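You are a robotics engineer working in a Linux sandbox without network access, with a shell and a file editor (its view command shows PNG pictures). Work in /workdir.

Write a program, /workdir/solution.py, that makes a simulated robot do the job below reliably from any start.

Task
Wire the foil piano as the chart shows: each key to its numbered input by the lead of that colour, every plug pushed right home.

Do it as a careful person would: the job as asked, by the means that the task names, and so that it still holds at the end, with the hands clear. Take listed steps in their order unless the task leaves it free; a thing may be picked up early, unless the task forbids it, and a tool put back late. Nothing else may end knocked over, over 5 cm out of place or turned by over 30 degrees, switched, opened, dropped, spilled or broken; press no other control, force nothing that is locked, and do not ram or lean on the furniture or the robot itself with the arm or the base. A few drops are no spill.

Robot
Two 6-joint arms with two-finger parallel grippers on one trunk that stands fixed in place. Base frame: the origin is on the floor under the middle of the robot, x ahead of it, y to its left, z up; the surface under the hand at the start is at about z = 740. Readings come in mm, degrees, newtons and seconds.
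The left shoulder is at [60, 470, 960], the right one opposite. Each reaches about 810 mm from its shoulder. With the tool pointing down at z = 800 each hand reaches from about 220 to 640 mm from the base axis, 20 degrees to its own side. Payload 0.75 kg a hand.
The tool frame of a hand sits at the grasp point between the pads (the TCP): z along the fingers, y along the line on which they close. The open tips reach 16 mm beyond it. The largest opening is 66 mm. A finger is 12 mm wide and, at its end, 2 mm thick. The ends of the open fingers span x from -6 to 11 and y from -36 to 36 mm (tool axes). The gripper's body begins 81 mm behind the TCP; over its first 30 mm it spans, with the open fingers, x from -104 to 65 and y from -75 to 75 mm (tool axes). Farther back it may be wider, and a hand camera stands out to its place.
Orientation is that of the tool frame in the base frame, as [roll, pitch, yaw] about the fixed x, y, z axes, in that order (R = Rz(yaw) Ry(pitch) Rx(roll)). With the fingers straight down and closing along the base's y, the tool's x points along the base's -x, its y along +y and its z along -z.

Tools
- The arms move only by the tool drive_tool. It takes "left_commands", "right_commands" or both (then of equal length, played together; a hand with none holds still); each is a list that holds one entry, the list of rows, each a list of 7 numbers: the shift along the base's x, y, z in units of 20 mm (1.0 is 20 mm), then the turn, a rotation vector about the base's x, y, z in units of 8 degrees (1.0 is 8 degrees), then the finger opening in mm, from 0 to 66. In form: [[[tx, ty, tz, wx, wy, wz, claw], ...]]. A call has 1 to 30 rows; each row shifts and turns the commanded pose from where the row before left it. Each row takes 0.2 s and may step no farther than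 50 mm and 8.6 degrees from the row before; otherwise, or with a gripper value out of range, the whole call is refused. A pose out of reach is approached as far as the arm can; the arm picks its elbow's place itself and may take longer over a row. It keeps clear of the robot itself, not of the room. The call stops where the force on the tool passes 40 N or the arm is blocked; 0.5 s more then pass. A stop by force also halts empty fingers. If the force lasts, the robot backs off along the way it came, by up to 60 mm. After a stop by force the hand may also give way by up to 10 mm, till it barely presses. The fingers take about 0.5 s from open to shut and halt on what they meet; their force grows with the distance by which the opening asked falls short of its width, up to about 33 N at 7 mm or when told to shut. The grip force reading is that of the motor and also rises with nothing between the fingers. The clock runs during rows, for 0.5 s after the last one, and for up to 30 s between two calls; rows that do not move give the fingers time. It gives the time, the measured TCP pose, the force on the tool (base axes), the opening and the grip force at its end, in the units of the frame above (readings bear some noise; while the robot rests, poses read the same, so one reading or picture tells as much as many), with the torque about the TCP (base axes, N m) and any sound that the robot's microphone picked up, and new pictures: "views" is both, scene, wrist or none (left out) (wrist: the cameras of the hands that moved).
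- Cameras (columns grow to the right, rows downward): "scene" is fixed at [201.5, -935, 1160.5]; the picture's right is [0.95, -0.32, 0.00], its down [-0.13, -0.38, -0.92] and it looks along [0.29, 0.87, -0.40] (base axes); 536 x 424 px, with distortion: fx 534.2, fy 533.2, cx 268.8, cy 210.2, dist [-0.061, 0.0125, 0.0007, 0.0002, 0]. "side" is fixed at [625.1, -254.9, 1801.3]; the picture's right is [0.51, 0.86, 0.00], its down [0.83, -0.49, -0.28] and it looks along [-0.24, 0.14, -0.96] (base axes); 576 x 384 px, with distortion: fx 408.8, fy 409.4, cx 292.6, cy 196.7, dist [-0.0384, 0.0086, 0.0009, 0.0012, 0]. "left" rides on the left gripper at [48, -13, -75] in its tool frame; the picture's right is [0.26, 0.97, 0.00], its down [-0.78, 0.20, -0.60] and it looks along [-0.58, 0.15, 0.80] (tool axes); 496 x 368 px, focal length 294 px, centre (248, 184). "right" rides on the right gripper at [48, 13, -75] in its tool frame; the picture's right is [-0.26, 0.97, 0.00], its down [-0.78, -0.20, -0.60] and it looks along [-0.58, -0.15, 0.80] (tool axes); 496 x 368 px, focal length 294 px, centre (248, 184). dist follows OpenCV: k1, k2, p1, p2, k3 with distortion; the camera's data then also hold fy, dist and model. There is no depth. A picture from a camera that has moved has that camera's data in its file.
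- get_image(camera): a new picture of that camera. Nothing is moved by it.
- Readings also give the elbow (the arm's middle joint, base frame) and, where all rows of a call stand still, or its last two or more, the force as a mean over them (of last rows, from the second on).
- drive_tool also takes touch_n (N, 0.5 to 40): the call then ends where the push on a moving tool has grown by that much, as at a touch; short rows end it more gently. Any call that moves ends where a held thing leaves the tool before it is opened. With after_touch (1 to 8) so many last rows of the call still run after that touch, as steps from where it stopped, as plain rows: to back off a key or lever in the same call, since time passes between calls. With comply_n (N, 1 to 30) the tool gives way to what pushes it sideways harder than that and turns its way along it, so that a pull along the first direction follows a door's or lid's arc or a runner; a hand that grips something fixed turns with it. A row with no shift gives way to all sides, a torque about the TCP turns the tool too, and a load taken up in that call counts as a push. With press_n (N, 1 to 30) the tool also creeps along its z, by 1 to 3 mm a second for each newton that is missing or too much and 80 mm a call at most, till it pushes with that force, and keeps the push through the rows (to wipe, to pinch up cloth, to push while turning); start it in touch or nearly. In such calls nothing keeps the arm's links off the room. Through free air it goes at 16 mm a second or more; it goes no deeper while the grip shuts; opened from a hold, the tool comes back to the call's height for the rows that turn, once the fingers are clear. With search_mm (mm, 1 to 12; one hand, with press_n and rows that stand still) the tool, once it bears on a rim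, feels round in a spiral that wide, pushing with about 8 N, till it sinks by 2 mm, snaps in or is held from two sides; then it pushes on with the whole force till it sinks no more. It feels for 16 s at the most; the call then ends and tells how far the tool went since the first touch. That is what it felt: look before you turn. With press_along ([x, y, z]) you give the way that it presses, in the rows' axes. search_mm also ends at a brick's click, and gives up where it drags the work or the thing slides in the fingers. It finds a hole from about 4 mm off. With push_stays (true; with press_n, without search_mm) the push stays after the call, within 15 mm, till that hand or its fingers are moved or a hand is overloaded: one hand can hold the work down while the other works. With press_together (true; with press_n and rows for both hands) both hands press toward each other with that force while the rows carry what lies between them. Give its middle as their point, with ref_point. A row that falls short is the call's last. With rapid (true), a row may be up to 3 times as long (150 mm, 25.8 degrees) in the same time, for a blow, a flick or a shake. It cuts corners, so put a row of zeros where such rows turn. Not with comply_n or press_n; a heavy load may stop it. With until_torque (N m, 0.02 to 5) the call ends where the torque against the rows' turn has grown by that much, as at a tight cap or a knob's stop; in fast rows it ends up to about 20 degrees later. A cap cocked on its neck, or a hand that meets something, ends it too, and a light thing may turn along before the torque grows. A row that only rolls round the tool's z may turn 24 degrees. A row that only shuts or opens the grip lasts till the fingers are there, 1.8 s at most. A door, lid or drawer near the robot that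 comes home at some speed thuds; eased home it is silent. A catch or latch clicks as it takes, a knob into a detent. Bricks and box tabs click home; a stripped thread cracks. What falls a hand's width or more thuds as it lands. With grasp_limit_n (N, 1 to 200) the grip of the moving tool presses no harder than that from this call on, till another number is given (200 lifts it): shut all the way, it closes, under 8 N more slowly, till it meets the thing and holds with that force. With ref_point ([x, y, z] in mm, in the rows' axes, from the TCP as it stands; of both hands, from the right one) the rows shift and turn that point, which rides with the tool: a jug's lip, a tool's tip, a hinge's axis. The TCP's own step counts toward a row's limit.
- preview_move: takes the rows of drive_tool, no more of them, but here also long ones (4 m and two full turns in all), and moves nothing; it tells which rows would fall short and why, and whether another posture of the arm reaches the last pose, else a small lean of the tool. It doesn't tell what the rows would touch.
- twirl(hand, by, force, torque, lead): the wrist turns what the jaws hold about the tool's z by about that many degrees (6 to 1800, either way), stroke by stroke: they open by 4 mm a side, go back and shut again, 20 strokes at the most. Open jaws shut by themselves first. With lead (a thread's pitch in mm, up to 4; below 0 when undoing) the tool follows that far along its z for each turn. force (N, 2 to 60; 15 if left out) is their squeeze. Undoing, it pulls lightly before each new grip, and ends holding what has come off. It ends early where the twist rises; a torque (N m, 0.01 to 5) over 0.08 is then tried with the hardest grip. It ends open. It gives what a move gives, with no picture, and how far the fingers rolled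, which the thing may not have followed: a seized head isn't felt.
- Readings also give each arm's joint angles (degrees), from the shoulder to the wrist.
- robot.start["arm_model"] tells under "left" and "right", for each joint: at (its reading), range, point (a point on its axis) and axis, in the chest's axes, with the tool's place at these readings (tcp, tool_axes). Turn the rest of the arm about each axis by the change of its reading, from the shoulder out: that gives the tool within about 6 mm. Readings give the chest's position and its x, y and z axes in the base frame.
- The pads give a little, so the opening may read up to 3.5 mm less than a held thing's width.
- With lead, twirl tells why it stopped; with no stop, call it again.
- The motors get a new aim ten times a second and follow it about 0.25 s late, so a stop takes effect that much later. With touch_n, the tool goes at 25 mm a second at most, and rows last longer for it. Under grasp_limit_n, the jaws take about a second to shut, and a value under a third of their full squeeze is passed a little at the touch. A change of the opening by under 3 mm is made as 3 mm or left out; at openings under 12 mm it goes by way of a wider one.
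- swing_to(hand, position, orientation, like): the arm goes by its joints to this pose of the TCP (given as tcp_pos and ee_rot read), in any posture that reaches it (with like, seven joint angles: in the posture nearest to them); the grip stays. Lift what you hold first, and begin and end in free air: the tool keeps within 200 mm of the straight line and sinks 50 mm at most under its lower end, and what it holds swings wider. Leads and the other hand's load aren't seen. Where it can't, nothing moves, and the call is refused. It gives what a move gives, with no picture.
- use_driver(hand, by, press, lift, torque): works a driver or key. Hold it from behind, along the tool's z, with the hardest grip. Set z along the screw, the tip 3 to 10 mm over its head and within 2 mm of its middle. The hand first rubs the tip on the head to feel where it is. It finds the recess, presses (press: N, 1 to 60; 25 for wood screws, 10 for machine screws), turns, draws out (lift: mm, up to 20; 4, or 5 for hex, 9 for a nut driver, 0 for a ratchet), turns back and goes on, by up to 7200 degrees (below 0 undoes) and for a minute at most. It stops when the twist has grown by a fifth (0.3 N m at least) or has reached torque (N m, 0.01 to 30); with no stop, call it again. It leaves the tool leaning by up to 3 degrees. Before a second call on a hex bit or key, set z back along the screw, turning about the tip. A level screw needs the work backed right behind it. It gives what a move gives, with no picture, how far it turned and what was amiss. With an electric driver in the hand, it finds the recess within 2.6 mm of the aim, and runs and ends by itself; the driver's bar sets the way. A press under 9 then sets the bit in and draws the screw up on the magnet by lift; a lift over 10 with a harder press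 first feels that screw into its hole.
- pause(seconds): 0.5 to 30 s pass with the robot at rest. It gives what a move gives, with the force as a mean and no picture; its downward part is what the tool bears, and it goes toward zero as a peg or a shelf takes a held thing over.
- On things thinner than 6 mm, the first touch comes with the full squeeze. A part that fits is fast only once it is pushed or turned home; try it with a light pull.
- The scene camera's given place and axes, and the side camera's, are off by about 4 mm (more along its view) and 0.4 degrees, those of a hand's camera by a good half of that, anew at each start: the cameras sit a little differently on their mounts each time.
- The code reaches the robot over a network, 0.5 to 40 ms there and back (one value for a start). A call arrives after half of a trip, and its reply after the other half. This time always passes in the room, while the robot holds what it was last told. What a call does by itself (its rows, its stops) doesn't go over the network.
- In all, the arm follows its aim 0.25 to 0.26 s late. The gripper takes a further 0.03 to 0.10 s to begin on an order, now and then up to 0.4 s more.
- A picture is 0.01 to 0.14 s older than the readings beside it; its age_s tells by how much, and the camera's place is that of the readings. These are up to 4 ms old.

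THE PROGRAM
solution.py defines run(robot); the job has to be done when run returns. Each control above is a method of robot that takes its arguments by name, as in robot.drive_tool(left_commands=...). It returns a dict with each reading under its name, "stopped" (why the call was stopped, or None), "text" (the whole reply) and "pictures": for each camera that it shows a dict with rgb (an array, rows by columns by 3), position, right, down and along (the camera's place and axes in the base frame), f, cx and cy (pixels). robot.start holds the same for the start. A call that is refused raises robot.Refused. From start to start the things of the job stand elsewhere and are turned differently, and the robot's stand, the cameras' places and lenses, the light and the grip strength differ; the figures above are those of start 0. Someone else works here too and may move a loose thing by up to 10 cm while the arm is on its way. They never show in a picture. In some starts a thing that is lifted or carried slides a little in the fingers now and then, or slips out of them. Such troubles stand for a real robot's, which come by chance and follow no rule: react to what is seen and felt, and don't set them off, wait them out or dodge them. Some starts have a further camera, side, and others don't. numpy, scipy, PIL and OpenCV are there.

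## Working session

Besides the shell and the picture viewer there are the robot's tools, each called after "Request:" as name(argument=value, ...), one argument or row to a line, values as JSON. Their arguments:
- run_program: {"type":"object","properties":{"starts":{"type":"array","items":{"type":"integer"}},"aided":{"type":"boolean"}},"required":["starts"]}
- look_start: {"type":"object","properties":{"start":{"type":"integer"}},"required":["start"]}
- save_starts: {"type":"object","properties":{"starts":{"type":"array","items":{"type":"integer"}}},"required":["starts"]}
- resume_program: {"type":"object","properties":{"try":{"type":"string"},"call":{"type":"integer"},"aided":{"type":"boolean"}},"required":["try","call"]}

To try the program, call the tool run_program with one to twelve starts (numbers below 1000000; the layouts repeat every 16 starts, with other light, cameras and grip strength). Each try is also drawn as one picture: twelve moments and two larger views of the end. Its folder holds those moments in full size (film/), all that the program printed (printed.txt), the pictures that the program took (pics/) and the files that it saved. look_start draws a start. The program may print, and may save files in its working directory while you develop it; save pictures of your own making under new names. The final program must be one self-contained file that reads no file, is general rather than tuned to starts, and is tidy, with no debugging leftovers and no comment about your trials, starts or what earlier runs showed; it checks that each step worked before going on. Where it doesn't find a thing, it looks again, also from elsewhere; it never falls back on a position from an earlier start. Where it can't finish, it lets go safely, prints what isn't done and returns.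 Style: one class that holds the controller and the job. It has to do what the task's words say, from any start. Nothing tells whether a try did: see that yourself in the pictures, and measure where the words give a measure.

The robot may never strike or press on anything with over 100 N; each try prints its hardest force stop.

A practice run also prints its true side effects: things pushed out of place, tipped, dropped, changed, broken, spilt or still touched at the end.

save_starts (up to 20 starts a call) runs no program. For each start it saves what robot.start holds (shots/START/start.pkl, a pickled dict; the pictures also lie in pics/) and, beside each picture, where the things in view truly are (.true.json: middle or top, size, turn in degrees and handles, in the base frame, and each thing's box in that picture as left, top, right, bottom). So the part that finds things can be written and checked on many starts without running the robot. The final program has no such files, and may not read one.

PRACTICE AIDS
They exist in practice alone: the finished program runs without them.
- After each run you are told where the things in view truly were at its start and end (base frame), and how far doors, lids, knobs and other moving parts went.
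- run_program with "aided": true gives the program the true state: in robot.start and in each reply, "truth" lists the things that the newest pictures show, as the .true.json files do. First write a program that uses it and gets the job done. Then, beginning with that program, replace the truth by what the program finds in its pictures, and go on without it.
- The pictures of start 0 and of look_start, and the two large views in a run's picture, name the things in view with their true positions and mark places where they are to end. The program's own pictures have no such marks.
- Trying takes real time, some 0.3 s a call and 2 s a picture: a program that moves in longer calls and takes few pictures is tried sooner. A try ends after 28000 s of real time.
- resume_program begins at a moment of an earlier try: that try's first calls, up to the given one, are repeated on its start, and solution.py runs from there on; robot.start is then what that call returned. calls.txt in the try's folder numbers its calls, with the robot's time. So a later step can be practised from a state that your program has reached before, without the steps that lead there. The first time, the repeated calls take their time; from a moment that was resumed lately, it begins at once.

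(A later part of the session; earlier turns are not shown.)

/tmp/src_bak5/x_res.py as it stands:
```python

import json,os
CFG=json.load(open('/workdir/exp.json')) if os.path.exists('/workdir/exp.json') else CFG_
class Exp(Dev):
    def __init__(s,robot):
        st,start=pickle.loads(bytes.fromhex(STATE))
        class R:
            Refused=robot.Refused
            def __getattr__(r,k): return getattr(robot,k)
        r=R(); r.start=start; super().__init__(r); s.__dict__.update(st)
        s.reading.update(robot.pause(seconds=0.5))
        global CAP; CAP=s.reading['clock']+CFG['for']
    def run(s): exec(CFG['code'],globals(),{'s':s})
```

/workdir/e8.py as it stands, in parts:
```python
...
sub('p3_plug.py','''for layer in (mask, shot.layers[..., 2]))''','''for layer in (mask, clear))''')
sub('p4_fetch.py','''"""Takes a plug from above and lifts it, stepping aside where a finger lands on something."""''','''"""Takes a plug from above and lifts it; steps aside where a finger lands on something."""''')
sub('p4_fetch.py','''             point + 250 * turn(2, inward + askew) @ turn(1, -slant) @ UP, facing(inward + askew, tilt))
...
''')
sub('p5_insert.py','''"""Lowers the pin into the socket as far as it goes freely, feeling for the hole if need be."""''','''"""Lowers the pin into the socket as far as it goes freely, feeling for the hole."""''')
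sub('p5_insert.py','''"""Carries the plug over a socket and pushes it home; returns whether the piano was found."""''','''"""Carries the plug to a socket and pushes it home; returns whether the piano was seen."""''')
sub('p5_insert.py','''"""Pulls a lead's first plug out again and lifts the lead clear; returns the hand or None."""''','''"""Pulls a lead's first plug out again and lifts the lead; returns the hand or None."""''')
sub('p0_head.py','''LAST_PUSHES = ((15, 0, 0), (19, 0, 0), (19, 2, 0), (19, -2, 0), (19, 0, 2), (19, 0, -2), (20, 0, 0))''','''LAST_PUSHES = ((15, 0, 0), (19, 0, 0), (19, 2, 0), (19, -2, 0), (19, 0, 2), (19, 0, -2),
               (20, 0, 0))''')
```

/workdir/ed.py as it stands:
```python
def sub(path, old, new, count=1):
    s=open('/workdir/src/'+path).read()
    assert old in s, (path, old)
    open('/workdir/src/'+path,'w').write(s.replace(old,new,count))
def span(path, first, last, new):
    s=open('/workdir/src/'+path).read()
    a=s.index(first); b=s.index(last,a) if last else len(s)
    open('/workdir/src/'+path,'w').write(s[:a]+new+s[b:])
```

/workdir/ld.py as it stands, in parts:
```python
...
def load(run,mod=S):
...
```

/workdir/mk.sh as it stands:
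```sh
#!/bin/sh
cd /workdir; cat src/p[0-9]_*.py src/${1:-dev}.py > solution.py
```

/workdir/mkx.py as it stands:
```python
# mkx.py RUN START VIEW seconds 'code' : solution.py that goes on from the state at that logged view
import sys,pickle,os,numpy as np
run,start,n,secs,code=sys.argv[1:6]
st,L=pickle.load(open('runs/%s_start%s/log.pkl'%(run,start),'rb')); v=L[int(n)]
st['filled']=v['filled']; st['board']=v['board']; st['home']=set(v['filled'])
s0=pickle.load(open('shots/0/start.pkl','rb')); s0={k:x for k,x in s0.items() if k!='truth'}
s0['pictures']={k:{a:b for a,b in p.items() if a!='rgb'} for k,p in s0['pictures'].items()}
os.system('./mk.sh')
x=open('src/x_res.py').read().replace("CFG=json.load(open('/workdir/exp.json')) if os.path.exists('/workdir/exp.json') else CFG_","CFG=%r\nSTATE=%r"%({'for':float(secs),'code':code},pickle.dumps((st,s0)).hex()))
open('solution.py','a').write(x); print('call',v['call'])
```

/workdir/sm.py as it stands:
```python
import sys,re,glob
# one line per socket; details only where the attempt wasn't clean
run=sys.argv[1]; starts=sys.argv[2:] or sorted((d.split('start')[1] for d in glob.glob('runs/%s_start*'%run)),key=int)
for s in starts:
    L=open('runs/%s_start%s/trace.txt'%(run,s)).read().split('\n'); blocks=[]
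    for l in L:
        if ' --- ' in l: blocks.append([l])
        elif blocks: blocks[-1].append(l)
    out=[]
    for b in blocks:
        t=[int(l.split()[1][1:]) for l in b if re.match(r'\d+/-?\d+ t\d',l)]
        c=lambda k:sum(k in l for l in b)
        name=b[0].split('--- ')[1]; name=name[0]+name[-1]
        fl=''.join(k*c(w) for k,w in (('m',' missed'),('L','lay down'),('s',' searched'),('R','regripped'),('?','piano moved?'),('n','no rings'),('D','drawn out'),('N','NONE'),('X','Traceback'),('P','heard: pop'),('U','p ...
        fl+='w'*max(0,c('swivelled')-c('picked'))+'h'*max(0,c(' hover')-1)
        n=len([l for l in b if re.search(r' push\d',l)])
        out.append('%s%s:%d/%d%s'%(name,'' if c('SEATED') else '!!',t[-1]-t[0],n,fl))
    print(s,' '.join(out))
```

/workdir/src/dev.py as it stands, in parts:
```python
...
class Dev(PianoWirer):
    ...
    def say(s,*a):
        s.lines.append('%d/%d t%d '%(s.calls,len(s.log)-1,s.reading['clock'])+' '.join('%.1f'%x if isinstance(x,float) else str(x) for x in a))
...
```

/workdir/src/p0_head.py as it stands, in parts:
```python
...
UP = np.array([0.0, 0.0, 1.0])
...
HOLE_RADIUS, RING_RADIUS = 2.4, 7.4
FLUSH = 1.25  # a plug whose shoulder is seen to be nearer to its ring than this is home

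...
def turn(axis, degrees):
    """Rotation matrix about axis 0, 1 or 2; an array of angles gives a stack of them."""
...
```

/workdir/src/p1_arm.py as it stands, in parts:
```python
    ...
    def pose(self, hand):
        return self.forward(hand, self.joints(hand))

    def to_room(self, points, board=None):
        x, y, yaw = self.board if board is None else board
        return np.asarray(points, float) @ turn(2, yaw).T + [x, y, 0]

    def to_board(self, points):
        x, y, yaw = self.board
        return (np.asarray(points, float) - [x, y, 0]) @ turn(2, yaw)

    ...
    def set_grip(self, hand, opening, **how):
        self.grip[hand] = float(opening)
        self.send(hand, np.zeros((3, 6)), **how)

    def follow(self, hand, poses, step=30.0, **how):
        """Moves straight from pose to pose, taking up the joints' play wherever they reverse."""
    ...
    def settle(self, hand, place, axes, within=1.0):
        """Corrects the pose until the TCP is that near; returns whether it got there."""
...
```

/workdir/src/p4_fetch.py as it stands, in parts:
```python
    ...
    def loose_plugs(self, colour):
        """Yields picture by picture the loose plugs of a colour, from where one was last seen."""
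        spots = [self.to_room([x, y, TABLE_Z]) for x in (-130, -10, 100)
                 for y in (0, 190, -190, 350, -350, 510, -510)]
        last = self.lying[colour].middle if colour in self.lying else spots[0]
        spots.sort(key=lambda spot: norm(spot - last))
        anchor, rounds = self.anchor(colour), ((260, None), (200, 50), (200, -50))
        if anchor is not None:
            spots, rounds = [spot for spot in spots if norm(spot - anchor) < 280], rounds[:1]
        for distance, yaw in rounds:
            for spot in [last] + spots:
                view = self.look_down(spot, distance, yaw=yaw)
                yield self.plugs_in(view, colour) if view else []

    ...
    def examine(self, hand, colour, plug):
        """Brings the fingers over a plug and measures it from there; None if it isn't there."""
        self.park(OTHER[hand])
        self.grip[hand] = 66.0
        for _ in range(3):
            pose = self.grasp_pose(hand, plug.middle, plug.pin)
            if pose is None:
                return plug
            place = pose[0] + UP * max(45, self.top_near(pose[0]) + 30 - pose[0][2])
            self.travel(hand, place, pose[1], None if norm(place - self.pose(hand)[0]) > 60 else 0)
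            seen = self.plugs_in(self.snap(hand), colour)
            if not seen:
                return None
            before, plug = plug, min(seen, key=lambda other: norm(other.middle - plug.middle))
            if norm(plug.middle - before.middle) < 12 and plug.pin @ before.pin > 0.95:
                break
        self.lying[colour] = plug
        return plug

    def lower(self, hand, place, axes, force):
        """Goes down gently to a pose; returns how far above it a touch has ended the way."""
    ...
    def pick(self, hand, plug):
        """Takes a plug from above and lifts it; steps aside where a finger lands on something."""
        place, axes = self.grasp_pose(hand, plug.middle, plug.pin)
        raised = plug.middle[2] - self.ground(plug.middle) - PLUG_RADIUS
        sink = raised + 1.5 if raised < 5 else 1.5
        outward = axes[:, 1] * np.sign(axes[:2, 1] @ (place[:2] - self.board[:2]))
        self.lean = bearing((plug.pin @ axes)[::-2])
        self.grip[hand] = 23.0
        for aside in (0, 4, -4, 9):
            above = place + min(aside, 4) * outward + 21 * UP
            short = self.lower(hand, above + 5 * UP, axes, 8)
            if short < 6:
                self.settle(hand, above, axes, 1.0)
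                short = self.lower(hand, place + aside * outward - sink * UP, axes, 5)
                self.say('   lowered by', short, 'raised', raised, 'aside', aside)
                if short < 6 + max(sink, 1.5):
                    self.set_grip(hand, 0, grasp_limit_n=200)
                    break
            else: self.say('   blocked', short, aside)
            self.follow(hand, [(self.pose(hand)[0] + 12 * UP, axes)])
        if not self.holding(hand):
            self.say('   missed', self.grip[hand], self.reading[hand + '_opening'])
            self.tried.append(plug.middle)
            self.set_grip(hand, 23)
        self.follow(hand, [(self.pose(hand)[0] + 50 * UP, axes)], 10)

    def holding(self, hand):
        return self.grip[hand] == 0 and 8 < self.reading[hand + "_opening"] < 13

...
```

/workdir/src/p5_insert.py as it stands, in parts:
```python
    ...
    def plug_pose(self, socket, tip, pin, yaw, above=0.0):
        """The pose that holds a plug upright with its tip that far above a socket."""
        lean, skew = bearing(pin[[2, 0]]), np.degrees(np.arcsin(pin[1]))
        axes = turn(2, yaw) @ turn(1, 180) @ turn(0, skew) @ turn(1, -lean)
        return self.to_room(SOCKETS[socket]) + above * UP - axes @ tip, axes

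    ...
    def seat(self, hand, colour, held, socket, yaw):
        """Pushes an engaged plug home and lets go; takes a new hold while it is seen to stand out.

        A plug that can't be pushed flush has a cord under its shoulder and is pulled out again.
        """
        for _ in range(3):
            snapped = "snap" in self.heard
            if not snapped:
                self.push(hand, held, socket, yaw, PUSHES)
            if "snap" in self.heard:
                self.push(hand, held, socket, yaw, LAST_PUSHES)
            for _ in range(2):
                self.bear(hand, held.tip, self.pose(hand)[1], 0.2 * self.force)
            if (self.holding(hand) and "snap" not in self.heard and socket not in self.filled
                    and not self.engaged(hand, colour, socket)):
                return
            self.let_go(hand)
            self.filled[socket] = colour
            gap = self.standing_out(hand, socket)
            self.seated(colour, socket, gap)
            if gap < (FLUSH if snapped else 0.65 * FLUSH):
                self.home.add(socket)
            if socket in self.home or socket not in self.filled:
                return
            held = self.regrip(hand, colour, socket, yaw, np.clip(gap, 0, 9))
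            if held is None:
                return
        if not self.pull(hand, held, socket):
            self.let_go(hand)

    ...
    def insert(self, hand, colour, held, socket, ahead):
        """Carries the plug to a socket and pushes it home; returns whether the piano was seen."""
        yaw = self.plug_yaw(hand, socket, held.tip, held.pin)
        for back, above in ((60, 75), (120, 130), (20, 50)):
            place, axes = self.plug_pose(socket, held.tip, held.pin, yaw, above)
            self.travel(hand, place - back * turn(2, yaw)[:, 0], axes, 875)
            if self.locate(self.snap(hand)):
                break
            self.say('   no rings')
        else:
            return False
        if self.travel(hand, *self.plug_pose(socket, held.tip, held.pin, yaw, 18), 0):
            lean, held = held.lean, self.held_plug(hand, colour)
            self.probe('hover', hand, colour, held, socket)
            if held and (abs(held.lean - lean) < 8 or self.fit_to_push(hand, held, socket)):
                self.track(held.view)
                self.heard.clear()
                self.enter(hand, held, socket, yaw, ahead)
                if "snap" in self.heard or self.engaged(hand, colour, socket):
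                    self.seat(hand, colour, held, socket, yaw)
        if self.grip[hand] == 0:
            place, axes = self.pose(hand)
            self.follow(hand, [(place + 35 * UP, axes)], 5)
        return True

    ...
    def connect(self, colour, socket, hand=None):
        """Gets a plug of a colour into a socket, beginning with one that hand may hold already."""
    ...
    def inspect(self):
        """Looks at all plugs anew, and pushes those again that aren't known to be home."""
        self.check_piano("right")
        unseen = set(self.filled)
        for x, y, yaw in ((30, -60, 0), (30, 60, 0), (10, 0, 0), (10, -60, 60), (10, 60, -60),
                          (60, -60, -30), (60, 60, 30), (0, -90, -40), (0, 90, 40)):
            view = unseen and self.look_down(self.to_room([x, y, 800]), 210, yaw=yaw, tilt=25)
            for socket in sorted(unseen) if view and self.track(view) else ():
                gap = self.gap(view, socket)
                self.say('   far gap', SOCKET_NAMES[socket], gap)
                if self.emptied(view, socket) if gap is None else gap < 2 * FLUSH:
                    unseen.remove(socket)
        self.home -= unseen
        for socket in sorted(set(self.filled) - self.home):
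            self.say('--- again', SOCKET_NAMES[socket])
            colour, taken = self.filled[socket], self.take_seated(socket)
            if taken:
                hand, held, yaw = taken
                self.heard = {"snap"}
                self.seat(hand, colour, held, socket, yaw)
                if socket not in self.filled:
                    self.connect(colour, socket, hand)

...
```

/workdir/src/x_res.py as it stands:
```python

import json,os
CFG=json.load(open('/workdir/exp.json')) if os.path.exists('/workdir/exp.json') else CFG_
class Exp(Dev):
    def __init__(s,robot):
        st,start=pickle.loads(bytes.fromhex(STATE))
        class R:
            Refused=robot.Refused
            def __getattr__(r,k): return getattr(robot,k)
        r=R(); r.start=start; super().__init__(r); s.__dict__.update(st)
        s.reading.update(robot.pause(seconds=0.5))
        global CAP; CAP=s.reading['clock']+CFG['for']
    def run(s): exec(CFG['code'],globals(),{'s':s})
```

View /tmp/a.png

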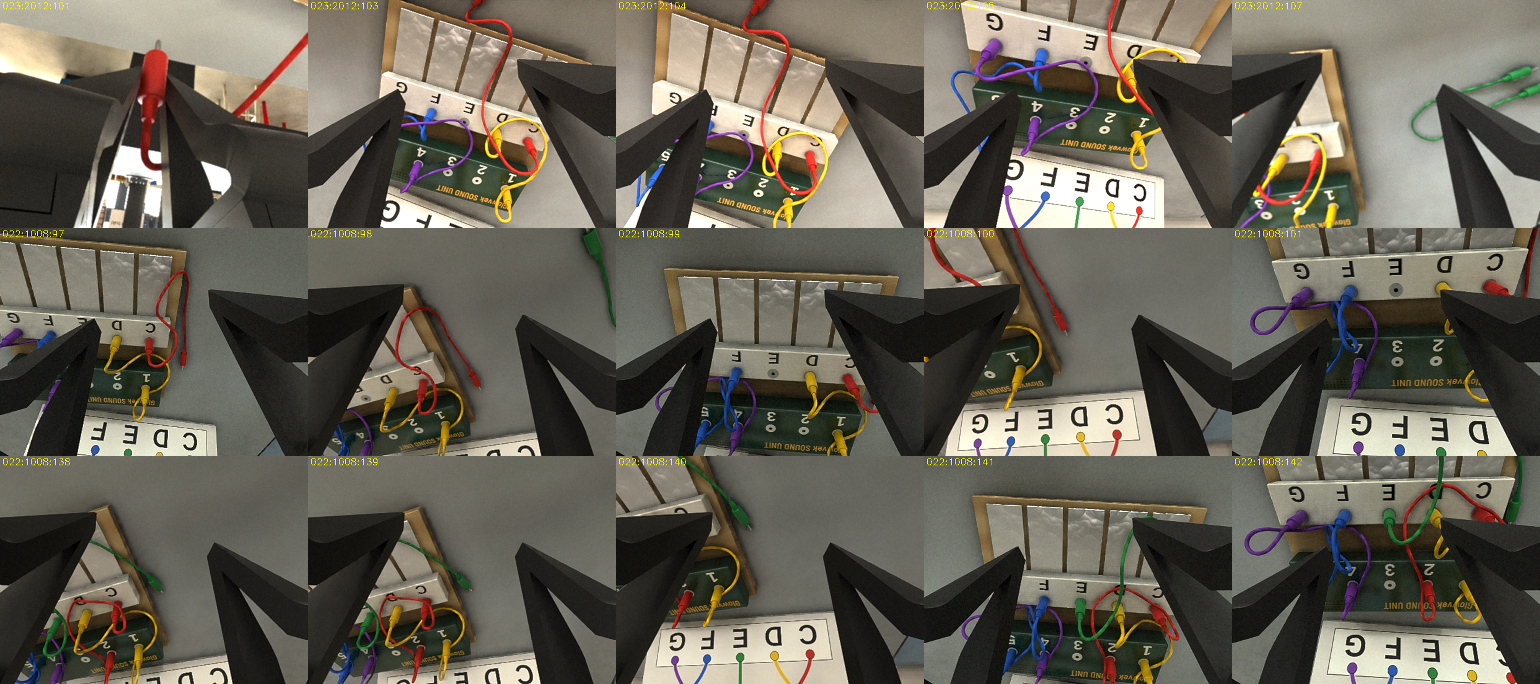

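```bash
cd /workdir && cat > e9.py <<'EOF'
from ed import *
span('p4_fetch.py','        for aside in (0, 4, -4, 9):','        if not self.holding(hand):','''        for aside in (0, 4, -4, 8):
            above = place + min(aside, 4) * outward + 21 * UP
            short = self.lower(hand, above + 5 * UP, axes, 8)
            if short < 6:
                self.settle(hand, above, axes, 1.0)
                short = self.lower(hand, place + aside * outward - sink * UP, axes, 5)
                self.say('   lowered by', short, 'raised', raised, 'aside', aside)
                down = short < 6 + max(sink, 1.5)
                if not down and aside > 4:
                    self.follow(hand, [(self.pose(hand)[0] + 12 * outward - 3 * UP, axes)], 3)
                if down or aside > 4:
                    self.set_grip(hand, 0, grasp_limit_n=200)
                    break
            else: self.say('   blocked', short, aside)
            self.follow(hand, [(self.pose(hand)[0] + 12 * UP, axes)])
''')
sub('p4_fetch.py','''        """Takes a plug from above and lifts it; steps aside where a finger lands on something."""
''','''        """Takes a plug from above and lifts it.

        Where a finger lands on something the hand steps aside, and at last rakes the plug outward.
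        """
''')
sub('p4_fetch.py','for x in (-130, -10, 100)','for x in (-100, -190, 0, 100)')
sub('p5_insert.py','''        for back, above in ((60, 75), (120, 130), (20, 50)):
            place, axes = self.plug_pose(socket, held.tip, held.pin, yaw, above)
''','''        for back, above, tilt in ((60, 75, 28), (100, 110, 20), (20, 55, 20)):
            pin = turn(1, min(held.lean, tilt)) @ UP
            place, axes = self.plug_pose(socket, held.tip, pin, yaw, above)
''')
sub('p0_head.py','''FLUSH = 1.25  # a plug whose shoulder is seen to be nearer to its ring than this is home''','''FLUSH = (0.65, 0.95, 1.25)  # gap under a plug that is home, as seen after one, two or three holds''')
sub('p5_insert.py','''        for _ in range(3):
            snapped = "snap" in self.heard
            if not snapped:
''','''        for flush in FLUSH:
            if "snap" not in self.heard:
''')
sub('p5_insert.py','''if gap < (FLUSH if snapped else 0.65 * FLUSH):''','''if gap < flush:''')
sub('p5_insert.py','''gap < 2 * FLUSH:''','''gap < 2 * max(FLUSH):''')
EOF
python e9.py && cat > /tmp/code.txt <<'EOF'
s.filled={0:'red',1:'yellow',2:'green',3:'blue',4:'purple',5:'yellow',6:'red',8:'purple',9:'blue'}; s.home=set(s.filled)
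s.lying['green']=SimpleNamespace(middle=s.to_room([-130,YY,760]),pin=UP)
s.say('--- green 3')
s.connect('green',7)
EOF
python mkx.py 023 2022 144 400 "$(sed s/YY/80/ /tmp/code.txt)"
```

```text
call 893
```

Request:
resume_program(
  try="023_start2022",
  call=893,
  aided=true,
)

```text
start 2022: the program ran to its end; ended at 1908 s after 109 calls; force stops 0; side effects: none; picture: runs/026_start2022/film.png
truly, at the start (base frame, mm): red patch lead middle [555.0, 400.0, 743.0]; red plug middle [450.0, 366.0, 746.0], turned 118.0 degrees; red plug middle [469.0, 331.0, 746.0], turned 118.0 degrees; yellow patch lead middle [398.0, 278.0, 743.0]; yellow plug middle [290.0, 260.0, 746.0], turned 110.0 degrees; yellow plug middle [303.0, 222.0, 746.0], turned 110.0 degrees; green patch lead middle [417.0, 393.0, 743.0]; green plug middle [322.0, 448.0, 746.0], turned 70.0 degrees; green plug middle [308.0, 411.0, 746.0], turned 70.0 degrees; blue patch lead middle [531.0, -312.0, 743.0]; blue plug middle [427.0, -274.0, 746.0], turned 80.0 degrees; blue plug middle [421.0, -313.0, 746.0], turned 80.0 degrees; purple patch lead middle [487.0, -194.0, 743.0]; purple plug middle [378.0, -179.0, 746.0], turned 93.0 degrees; purple plug middle [380.0, -219.0, 746.0], turned 93.0 degrees; foil piano middle [405.0, 43.0, 766.0], turned -92.0 degrees
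truly, at the end (base frame, mm): red patch lead middle [430.0, 109.0, 817.0]; red plug middle [397.0, 142.0, 792.0], turned 81.0 degrees; red plug middle [486.0, 90.0, 804.0], turned 114.0 degrees; yellow patch lead middle [445.0, 96.0, 809.0]; yellow plug middle [395.0, 92.0, 793.0], turned 90.0 degrees; yellow plug middle [488.0, 140.0, 804.0], turned 121.0 degrees; green patch lead middle [426.0, 76.0, 831.0]; green plug middle [394.0, 42.0, 792.0], turned 169.0 degrees; green plug middle [485.0, 40.0, 804.0], turned -173.0 degrees; blue patch lead middle [460.0, 0.0, 821.0]; blue plug middle [483.0, -60.0, 804.0], turned 48.0 degrees; blue plug middle [393.0, -8.0, 792.0], turned 76.0 degrees; purple patch lead middle [438.0, 0.0, 803.0]; purple plug middle [484.0, -10.0, 804.0], turned 79.0 degrees; purple plug middle [392.0, -58.0, 792.0], turned 76.0 degrees; foil piano middle [405.0, 42.0, 766.0], turned -91.0 degrees
filled 10 heard {'snap'} calls 108 pics 10 cpu 7 clock 1907.5
```

```bash
cd /workdir && grep -v "push\|track" runs/026_start2022/trace.txt | cut -c1-170; python mkx.py 023 2022 123 400 "$(sed s/YY/150/ /tmp/code.txt)"
```

```text
0/-1 t1730 --- green 3
5/1 t1739 examined l q 0.97 at [-148.8   69.   756.1] yaw -133 slope 1 | err [-0.9 -1.9 -0.9] tilt 91 true 49
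9/1 t1745    lowered by 11.5 raised 10.1 aside 0
18/1 t1757    lowered by 11.4 raised 10.1 aside 4
27/1 t1769    lowered by 14.5 raised 10.1 aside -4
35/1 t1779    lowered by 11.4 raised 10.1 aside 8
37/1 t1783    missed 0.0 0.0
44/3 t1798 examined l q 0.97 at [-154.6   83.3  756.7] yaw -151 slope 0 | err [-0.8 -2.9 -0.3] tilt 90 true 51
52/3 t1809    lowered by 10.9 raised 10.7 aside 0
60/3 t1820    lowered by 1.3 raised 10.7 aside 4
62/3 t1823    hoist [ -79.7   17.5 1060. ]
65/4 t1833 picked l q 0.97 lean 53.5 mid [ 4.  -1.2  5.9] op 10.8 | err [0.1 0.5 0.4] tilt 53 true 53 piano [405.0, 42.0] -1.0
73/4 t1851    limit 3 aim 30 swivel end [-1.1 -0.9  0.9] (0, 0)
76/5 t1854 swivelled l q 0.89 lean 30.3 mid [ 4.8 -1.   5.3] op 11.0 | err [ 1.6 -1.  -0.4] tilt 1 true 1
81/7 t1865 hover l q 1.00 lean 33.5 mid [ 3.7 -0.9  7.7] op 11.0 yaw 1 | err [ 0.7  1.3 -1.1] tilt 4 true 1
90/7 t1879       lowered tip [-0.1 -0.3 -5.4] rot [-0.2 -0.3 -0.3] F [-0.1 -0.   0.8] op 11.0
91/8 t1879 at l q 1.00 true-sock [-1.  -0.6 21. ] | err [ 0.3  0.3 -0.8] tilt 1 true 3
91/8 t1879    engaged? [1.1 0.4 5.3] 34.7 1.0
96/8 t1886    drive None ['heard: snap']
108/9 t1907    gap 0.5 True
108/9 t1907 SEATED green 3 [ 0.  -0.6 12. ] tilt 0 piano [405.0, 42.0] -1.0 mine [409.8  48.8  -0.7] gap 0.5
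call 713
```

Request:
resume_program(
  try="023_start2022",
  call=713,
  aided=true,
)

```text
start 2022: the program ran to its end; ended at 1542 s after 95 calls; force stops 0; side effects: none; picture: runs/027_start2022/film.png
truly, at the start (base frame, mm): red patch lead middle [555.0, 400.0, 743.0]; red plug middle [450.0, 366.0, 746.0], turned 118.0 degrees; red plug middle [469.0, 331.0, 746.0], turned 118.0 degrees; yellow patch lead middle [398.0, 278.0, 743.0]; yellow plug middle [290.0, 260.0, 746.0], turned 110.0 degrees; yellow plug middle [303.0, 222.0, 746.0], turned 110.0 degrees; green patch lead middle [417.0, 393.0, 743.0]; green plug middle [322.0, 448.0, 746.0], turned 70.0 degrees; green plug middle [308.0, 411.0, 746.0], turned 70.0 degrees; blue patch lead middle [531.0, -312.0, 743.0]; blue plug middle [427.0, -274.0, 746.0], turned 80.0 degrees; blue plug middle [421.0, -313.0, 746.0], turned 80.0 degrees; purple patch lead middle [487.0, -194.0, 743.0]; purple plug middle [378.0, -179.0, 746.0], turned 93.0 degrees; purple plug middle [380.0, -219.0, 746.0], turned 93.0 degrees; foil piano middle [405.0, 43.0, 766.0], turned -92.0 degrees
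truly, at the end (base frame, mm): red patch lead middle [430.0, 110.0, 817.0]; red plug middle [397.0, 143.0, 792.0], turned 81.0 degrees; red plug middle [486.0, 90.0, 804.0], turned 114.0 degrees; yellow patch lead middle [445.0, 96.0, 810.0]; yellow plug middle [395.0, 93.0, 793.0], turned 88.0 degrees; yellow plug middle [487.0, 140.0, 804.0], turned 121.0 degrees; green patch lead middle [334.0, 83.0, 786.0]; green plug middle [304.0, 196.0, 746.0], turned -77.0 degrees; green plug middle [394.0, 43.0, 792.0], turned 80.0 degrees; blue patch lead middle [461.0, -1.0, 822.0]; blue plug middle [482.0, -60.0, 804.0], turned 47.0 degrees; blue plug middle [392.0, -7.0, 792.0], turned 77.0 degrees; purple patch lead middle [437.0, 1.0, 803.0]; purple plug middle [483.0, -10.0, 804.0], turned 79.0 degrees; purple plug middle [391.0, -57.0, 792.0], turned 76.0 degrees; foil piano middle [405.0, 43.0, 766.0], turned -92.0 degrees
filled 9 heard set() calls 94 pics 6 cpu 4 clock 1541.9
```

```bash
cd /workdir && grep -v "push\|track" runs/027_start2022/trace.txt | cut -c1-170
```

```text
0/-1 t1395 --- green 3
5/1 t1404 examined l q 1.00 at [-107.4  148.9  746.1] yaw 15 slope 7 | err [0.8 0.  0.3] tilt 97 true 90
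8/1 t1409    lowered by 22.2 raised 0.1 aside 0
12/1 t1414    lowered by 22.3 raised 0.1 aside 4
16/1 t1419    lowered by 22.1 raised 0.1 aside -4
24/1 t1430    lowered by 22.1 raised 0.1 aside 8
26/1 t1433    missed 0.0 0.0
33/3 t1450 examined l q 1.00 at [-106.9  149.3  745.9] yaw 15 slope 7 | err [1.3 0.4 0.1] tilt 97 true 90
40/3 t1460    lowered by 22.2 raised -0.1 aside 0
44/3 t1465    lowered by 22.0 raised -0.1 aside 4
48/3 t1470    lowered by 22.1 raised -0.1 aside -4
55/3 t1479    lowered by 22.3 raised -0.1 aside 8
57/3 t1483    missed 0.0 0.0
64/5 t1500 examined l q 1.00 at [-107.4  148.9  744.6] yaw 15 slope 3 | err [ 0.8 -0.  -1.3] tilt 93 true 90
71/5 t1510    lowered by 22.2 raised -1.4 aside 0
75/5 t1515    lowered by 21.9 raised -1.4 aside 4
82/5 t1524    lowered by 21.7 raised -1.4 aside -4
90/5 t1535    lowered by 21.9 raised -1.4 aside 8
92/5 t1538    missed 0.0 0.0
```

```bash
cd /workdir && cat > e10.py <<'EOF'
from ed import *
sub('p4_fetch.py','''(0, 4, -4, 8):
            above = place + min(aside, 4) * outward + 21 * UP''','''(0, 4, -4, 9):
            above = place + aside * outward + 23 * UP''')
EOF
python e10.py; python mkx.py 023 2022 123 400 "$(sed s/YY/150/ /tmp/code.txt)"
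```

```text
call 713
```

Request:
resume_program(
  try="023_start2022",
  call=713,
  aided=true,
)

```text
start 2022: the program ran to its end; ended at 1551 s after 102 calls; force stops 0; side effects: none; picture: runs/028_start2022/film.png
truly, at the start (base frame, mm): red patch lead middle [555.0, 400.0, 743.0]; red plug middle [450.0, 366.0, 746.0], turned 118.0 degrees; red plug middle [469.0, 331.0, 746.0], turned 118.0 degrees; yellow patch lead middle [398.0, 278.0, 743.0]; yellow plug middle [290.0, 260.0, 746.0], turned 110.0 degrees; yellow plug middle [303.0, 222.0, 746.0], turned 110.0 degrees; green patch lead middle [417.0, 393.0, 743.0]; green plug middle [322.0, 448.0, 746.0], turned 70.0 degrees; green plug middle [308.0, 411.0, 746.0], turned 70.0 degrees; blue patch lead middle [531.0, -312.0, 743.0]; blue plug middle [427.0, -274.0, 746.0], turned 80.0 degrees; blue plug middle [421.0, -313.0, 746.0], turned 80.0 degrees; purple patch lead middle [487.0, -194.0, 743.0]; purple plug middle [378.0, -179.0, 746.0], turned 93.0 degrees; purple plug middle [380.0, -219.0, 746.0], turned 93.0 degrees; foil piano middle [405.0, 43.0, 766.0], turned -92.0 degrees
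truly, at the end (base frame, mm): red patch lead middle [430.0, 110.0, 817.0]; red plug middle [397.0, 143.0, 792.0], turned 81.0 degrees; red plug middle [486.0, 91.0, 804.0], turned 114.0 degrees; yellow patch lead middle [445.0, 96.0, 810.0]; yellow plug middle [395.0, 93.0, 793.0], turned 88.0 degrees; yellow plug middle [487.0, 140.0, 804.0], turned 121.0 degrees; green patch lead middle [334.0, 83.0, 786.0]; green plug middle [304.0, 196.0, 746.0], turned -76.0 degrees; green plug middle [394.0, 43.0, 792.0], turned 80.0 degrees; blue patch lead middle [461.0, -1.0, 822.0]; blue plug middle [482.0, -59.0, 804.0], turned 47.0 degrees; blue plug middle [392.0, -7.0, 792.0], turned 77.0 degrees; purple patch lead middle [437.0, 1.0, 803.0]; purple plug middle [483.0, -9.0, 804.0], turned 79.0 degrees; purple plug middle [391.0, -57.0, 792.0], turned 77.0 degrees; foil piano middle [405.0, 43.0, 766.0], turned -92.0 degrees
filled 9 heard set() calls 101 pics 6 cpu 4 clock 1551.0
```

```bash
cd /workdir && grep -v "push\|track" runs/028_start2022/trace.txt | cut -c1-170
```

```text
0/-1 t1395 --- green 3
5/1 t1405 examined l q 1.00 at [-107.2  149.1  746. ] yaw 15 slope 7 | err [1.  0.2 0.3] tilt 97 true 90
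8/1 t1409    lowered by 22.4 raised 0.0 aside 0
16/1 t1419    lowered by 22.4 raised 0.0 aside 4
23/1 t1428    lowered by 22.0 raised 0.0 aside -4
31/1 t1439    lowered by 16.4 raised 0.0 aside 9
33/1 t1442    missed 0.0 0.0
40/3 t1459 examined l q 1.00 at [-107.4  148.7  746.4] yaw 15 slope 8 | err [ 0.8 -0.1  0.6] tilt 98 true 90
44/3 t1465    lowered by 22.2 raised 0.4 aside 0
50/3 t1473    lowered by 22.6 raised 0.4 aside 4
59/3 t1485    lowered by 22.1 raised 0.4 aside -4
68/3 t1497    lowered by 22.0 raised 0.4 aside 9
70/3 t1500    missed 0.0 0.0
77/5 t1517 examined l q 0.97 at [-107.   149.2  746.2] yaw 15 slope 7 | err [1.2 0.4 0.5] tilt 97 true 90
80/5 t1522    lowered by 22.1 raised 0.2 aside 0
86/5 t1529    lowered by 22.0 raised 0.2 aside 4
91/5 t1536    lowered by 22.1 raised 0.2 aside -4
97/5 t1544    lowered by 21.9 raised 0.2 aside 9
99/5 t1547    missed 0.0 0.0
```

```bash
cd /workdir && python - <<'EOF'
import glob,pickle,re,collections
C=collections.Counter(); ex={}
for d in sorted(glob.glob('runs/0*_start*')):
    try: R=pickle.load(open(d+'/raw.pkl','rb'))
    except Exception: continue
    for r in R:
        if r[4]:
            k=re.sub(r'[-\d.]+','#',str(r[4]))
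            k=re.sub('left|right','H',k)[:150]; C[k]+=1; ex.setdefault(k,[]).append(d[5:].replace('_start',':')+'@%d'%r[0])
for k,n in C.most_common(): print(n,k,ex[k][-4:] if n<30 else '')
EOF
```

```text
2104 stopped in row # (H hand): the force on the tool changed by as much as was asked; the commanded pose now lies on the row's line, as far along as the t 
234 stopped in row # (H hand): it sank and bears again, or is held from two sides; the commanded pose is now the measured one 
15 stopped in row # (H hand): the force on the tool passed its limit at # N (the readings are from after the stop); the commanded pose is now the measure ['018:175@207', '018:175@221', '018:175@772', '020:211@598']
```

```bash
cd /workdir && cat src/dev.py > src/devf.py && cat >> src/devf.py <<'EOF'

CAP=3600
class Exp(Dev):
    def __init__(s,robot):
        super().__init__(robot); s.rng=np.random.default_rng(); s.shift_at=[s.rng.uniform(170,1300)]
    def send(s,hand,rows,**how):
        rows=list(rows); moving=len(rows) and abs(np.array(rows)).max()>0.3
        if s.labels and s.shift_at and s.reading['clock']>s.shift_at[0] and moving and not how and s.pose(hand)[0][2]>870:
            s.shift_at.pop(); a=s.rng.uniform(0,6.28); r=s.rng.uniform(20,70)
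            d=np.array([r*np.cos(a),r*np.sin(a),s.rng.uniform(-6,6)]); s.board=s.board+d
            s.former_boards=s.former_boards+[s.board-d]
            s.say('FAULT shift',d)
        if moving and not how and s.holding(hand) and s.pose(hand)[0][2]>815:
            u=s.rng.random()
            if u<0.018:
                k=int(s.rng.integers(1,len(rows)+1)); super().send(hand,rows[:k])
                s.say('FAULT drop at',s.to_board(s.pose(hand)[0]))
                s.grip[hand]=22.0; super().send(hand,np.zeros((5,6))); s.grip[hand]=0.0; super().send(hand,np.zeros((4,6)))
                s.play[hand]=np.zeros(6); return 'left the tool'
            if u<0.045:
                s.say('FAULT loose'); super().send(hand,np.zeros((3,6)),grasp_limit_n=1)
                r=super().send(hand,rows); super().send(hand,np.zeros((3,6)),grasp_limit_n=200); return r
        return super().send(hand,rows,**how)
EOF
sed -i "s/('O',' lost')/('O',' lost'),('%','FAULT drop'),('~','FAULT loose'),('@','FAULT shift'),('F','find piano')/" sm.py; ./mk.sh devf; python -c "import solution"
```

```text
(no output)
```

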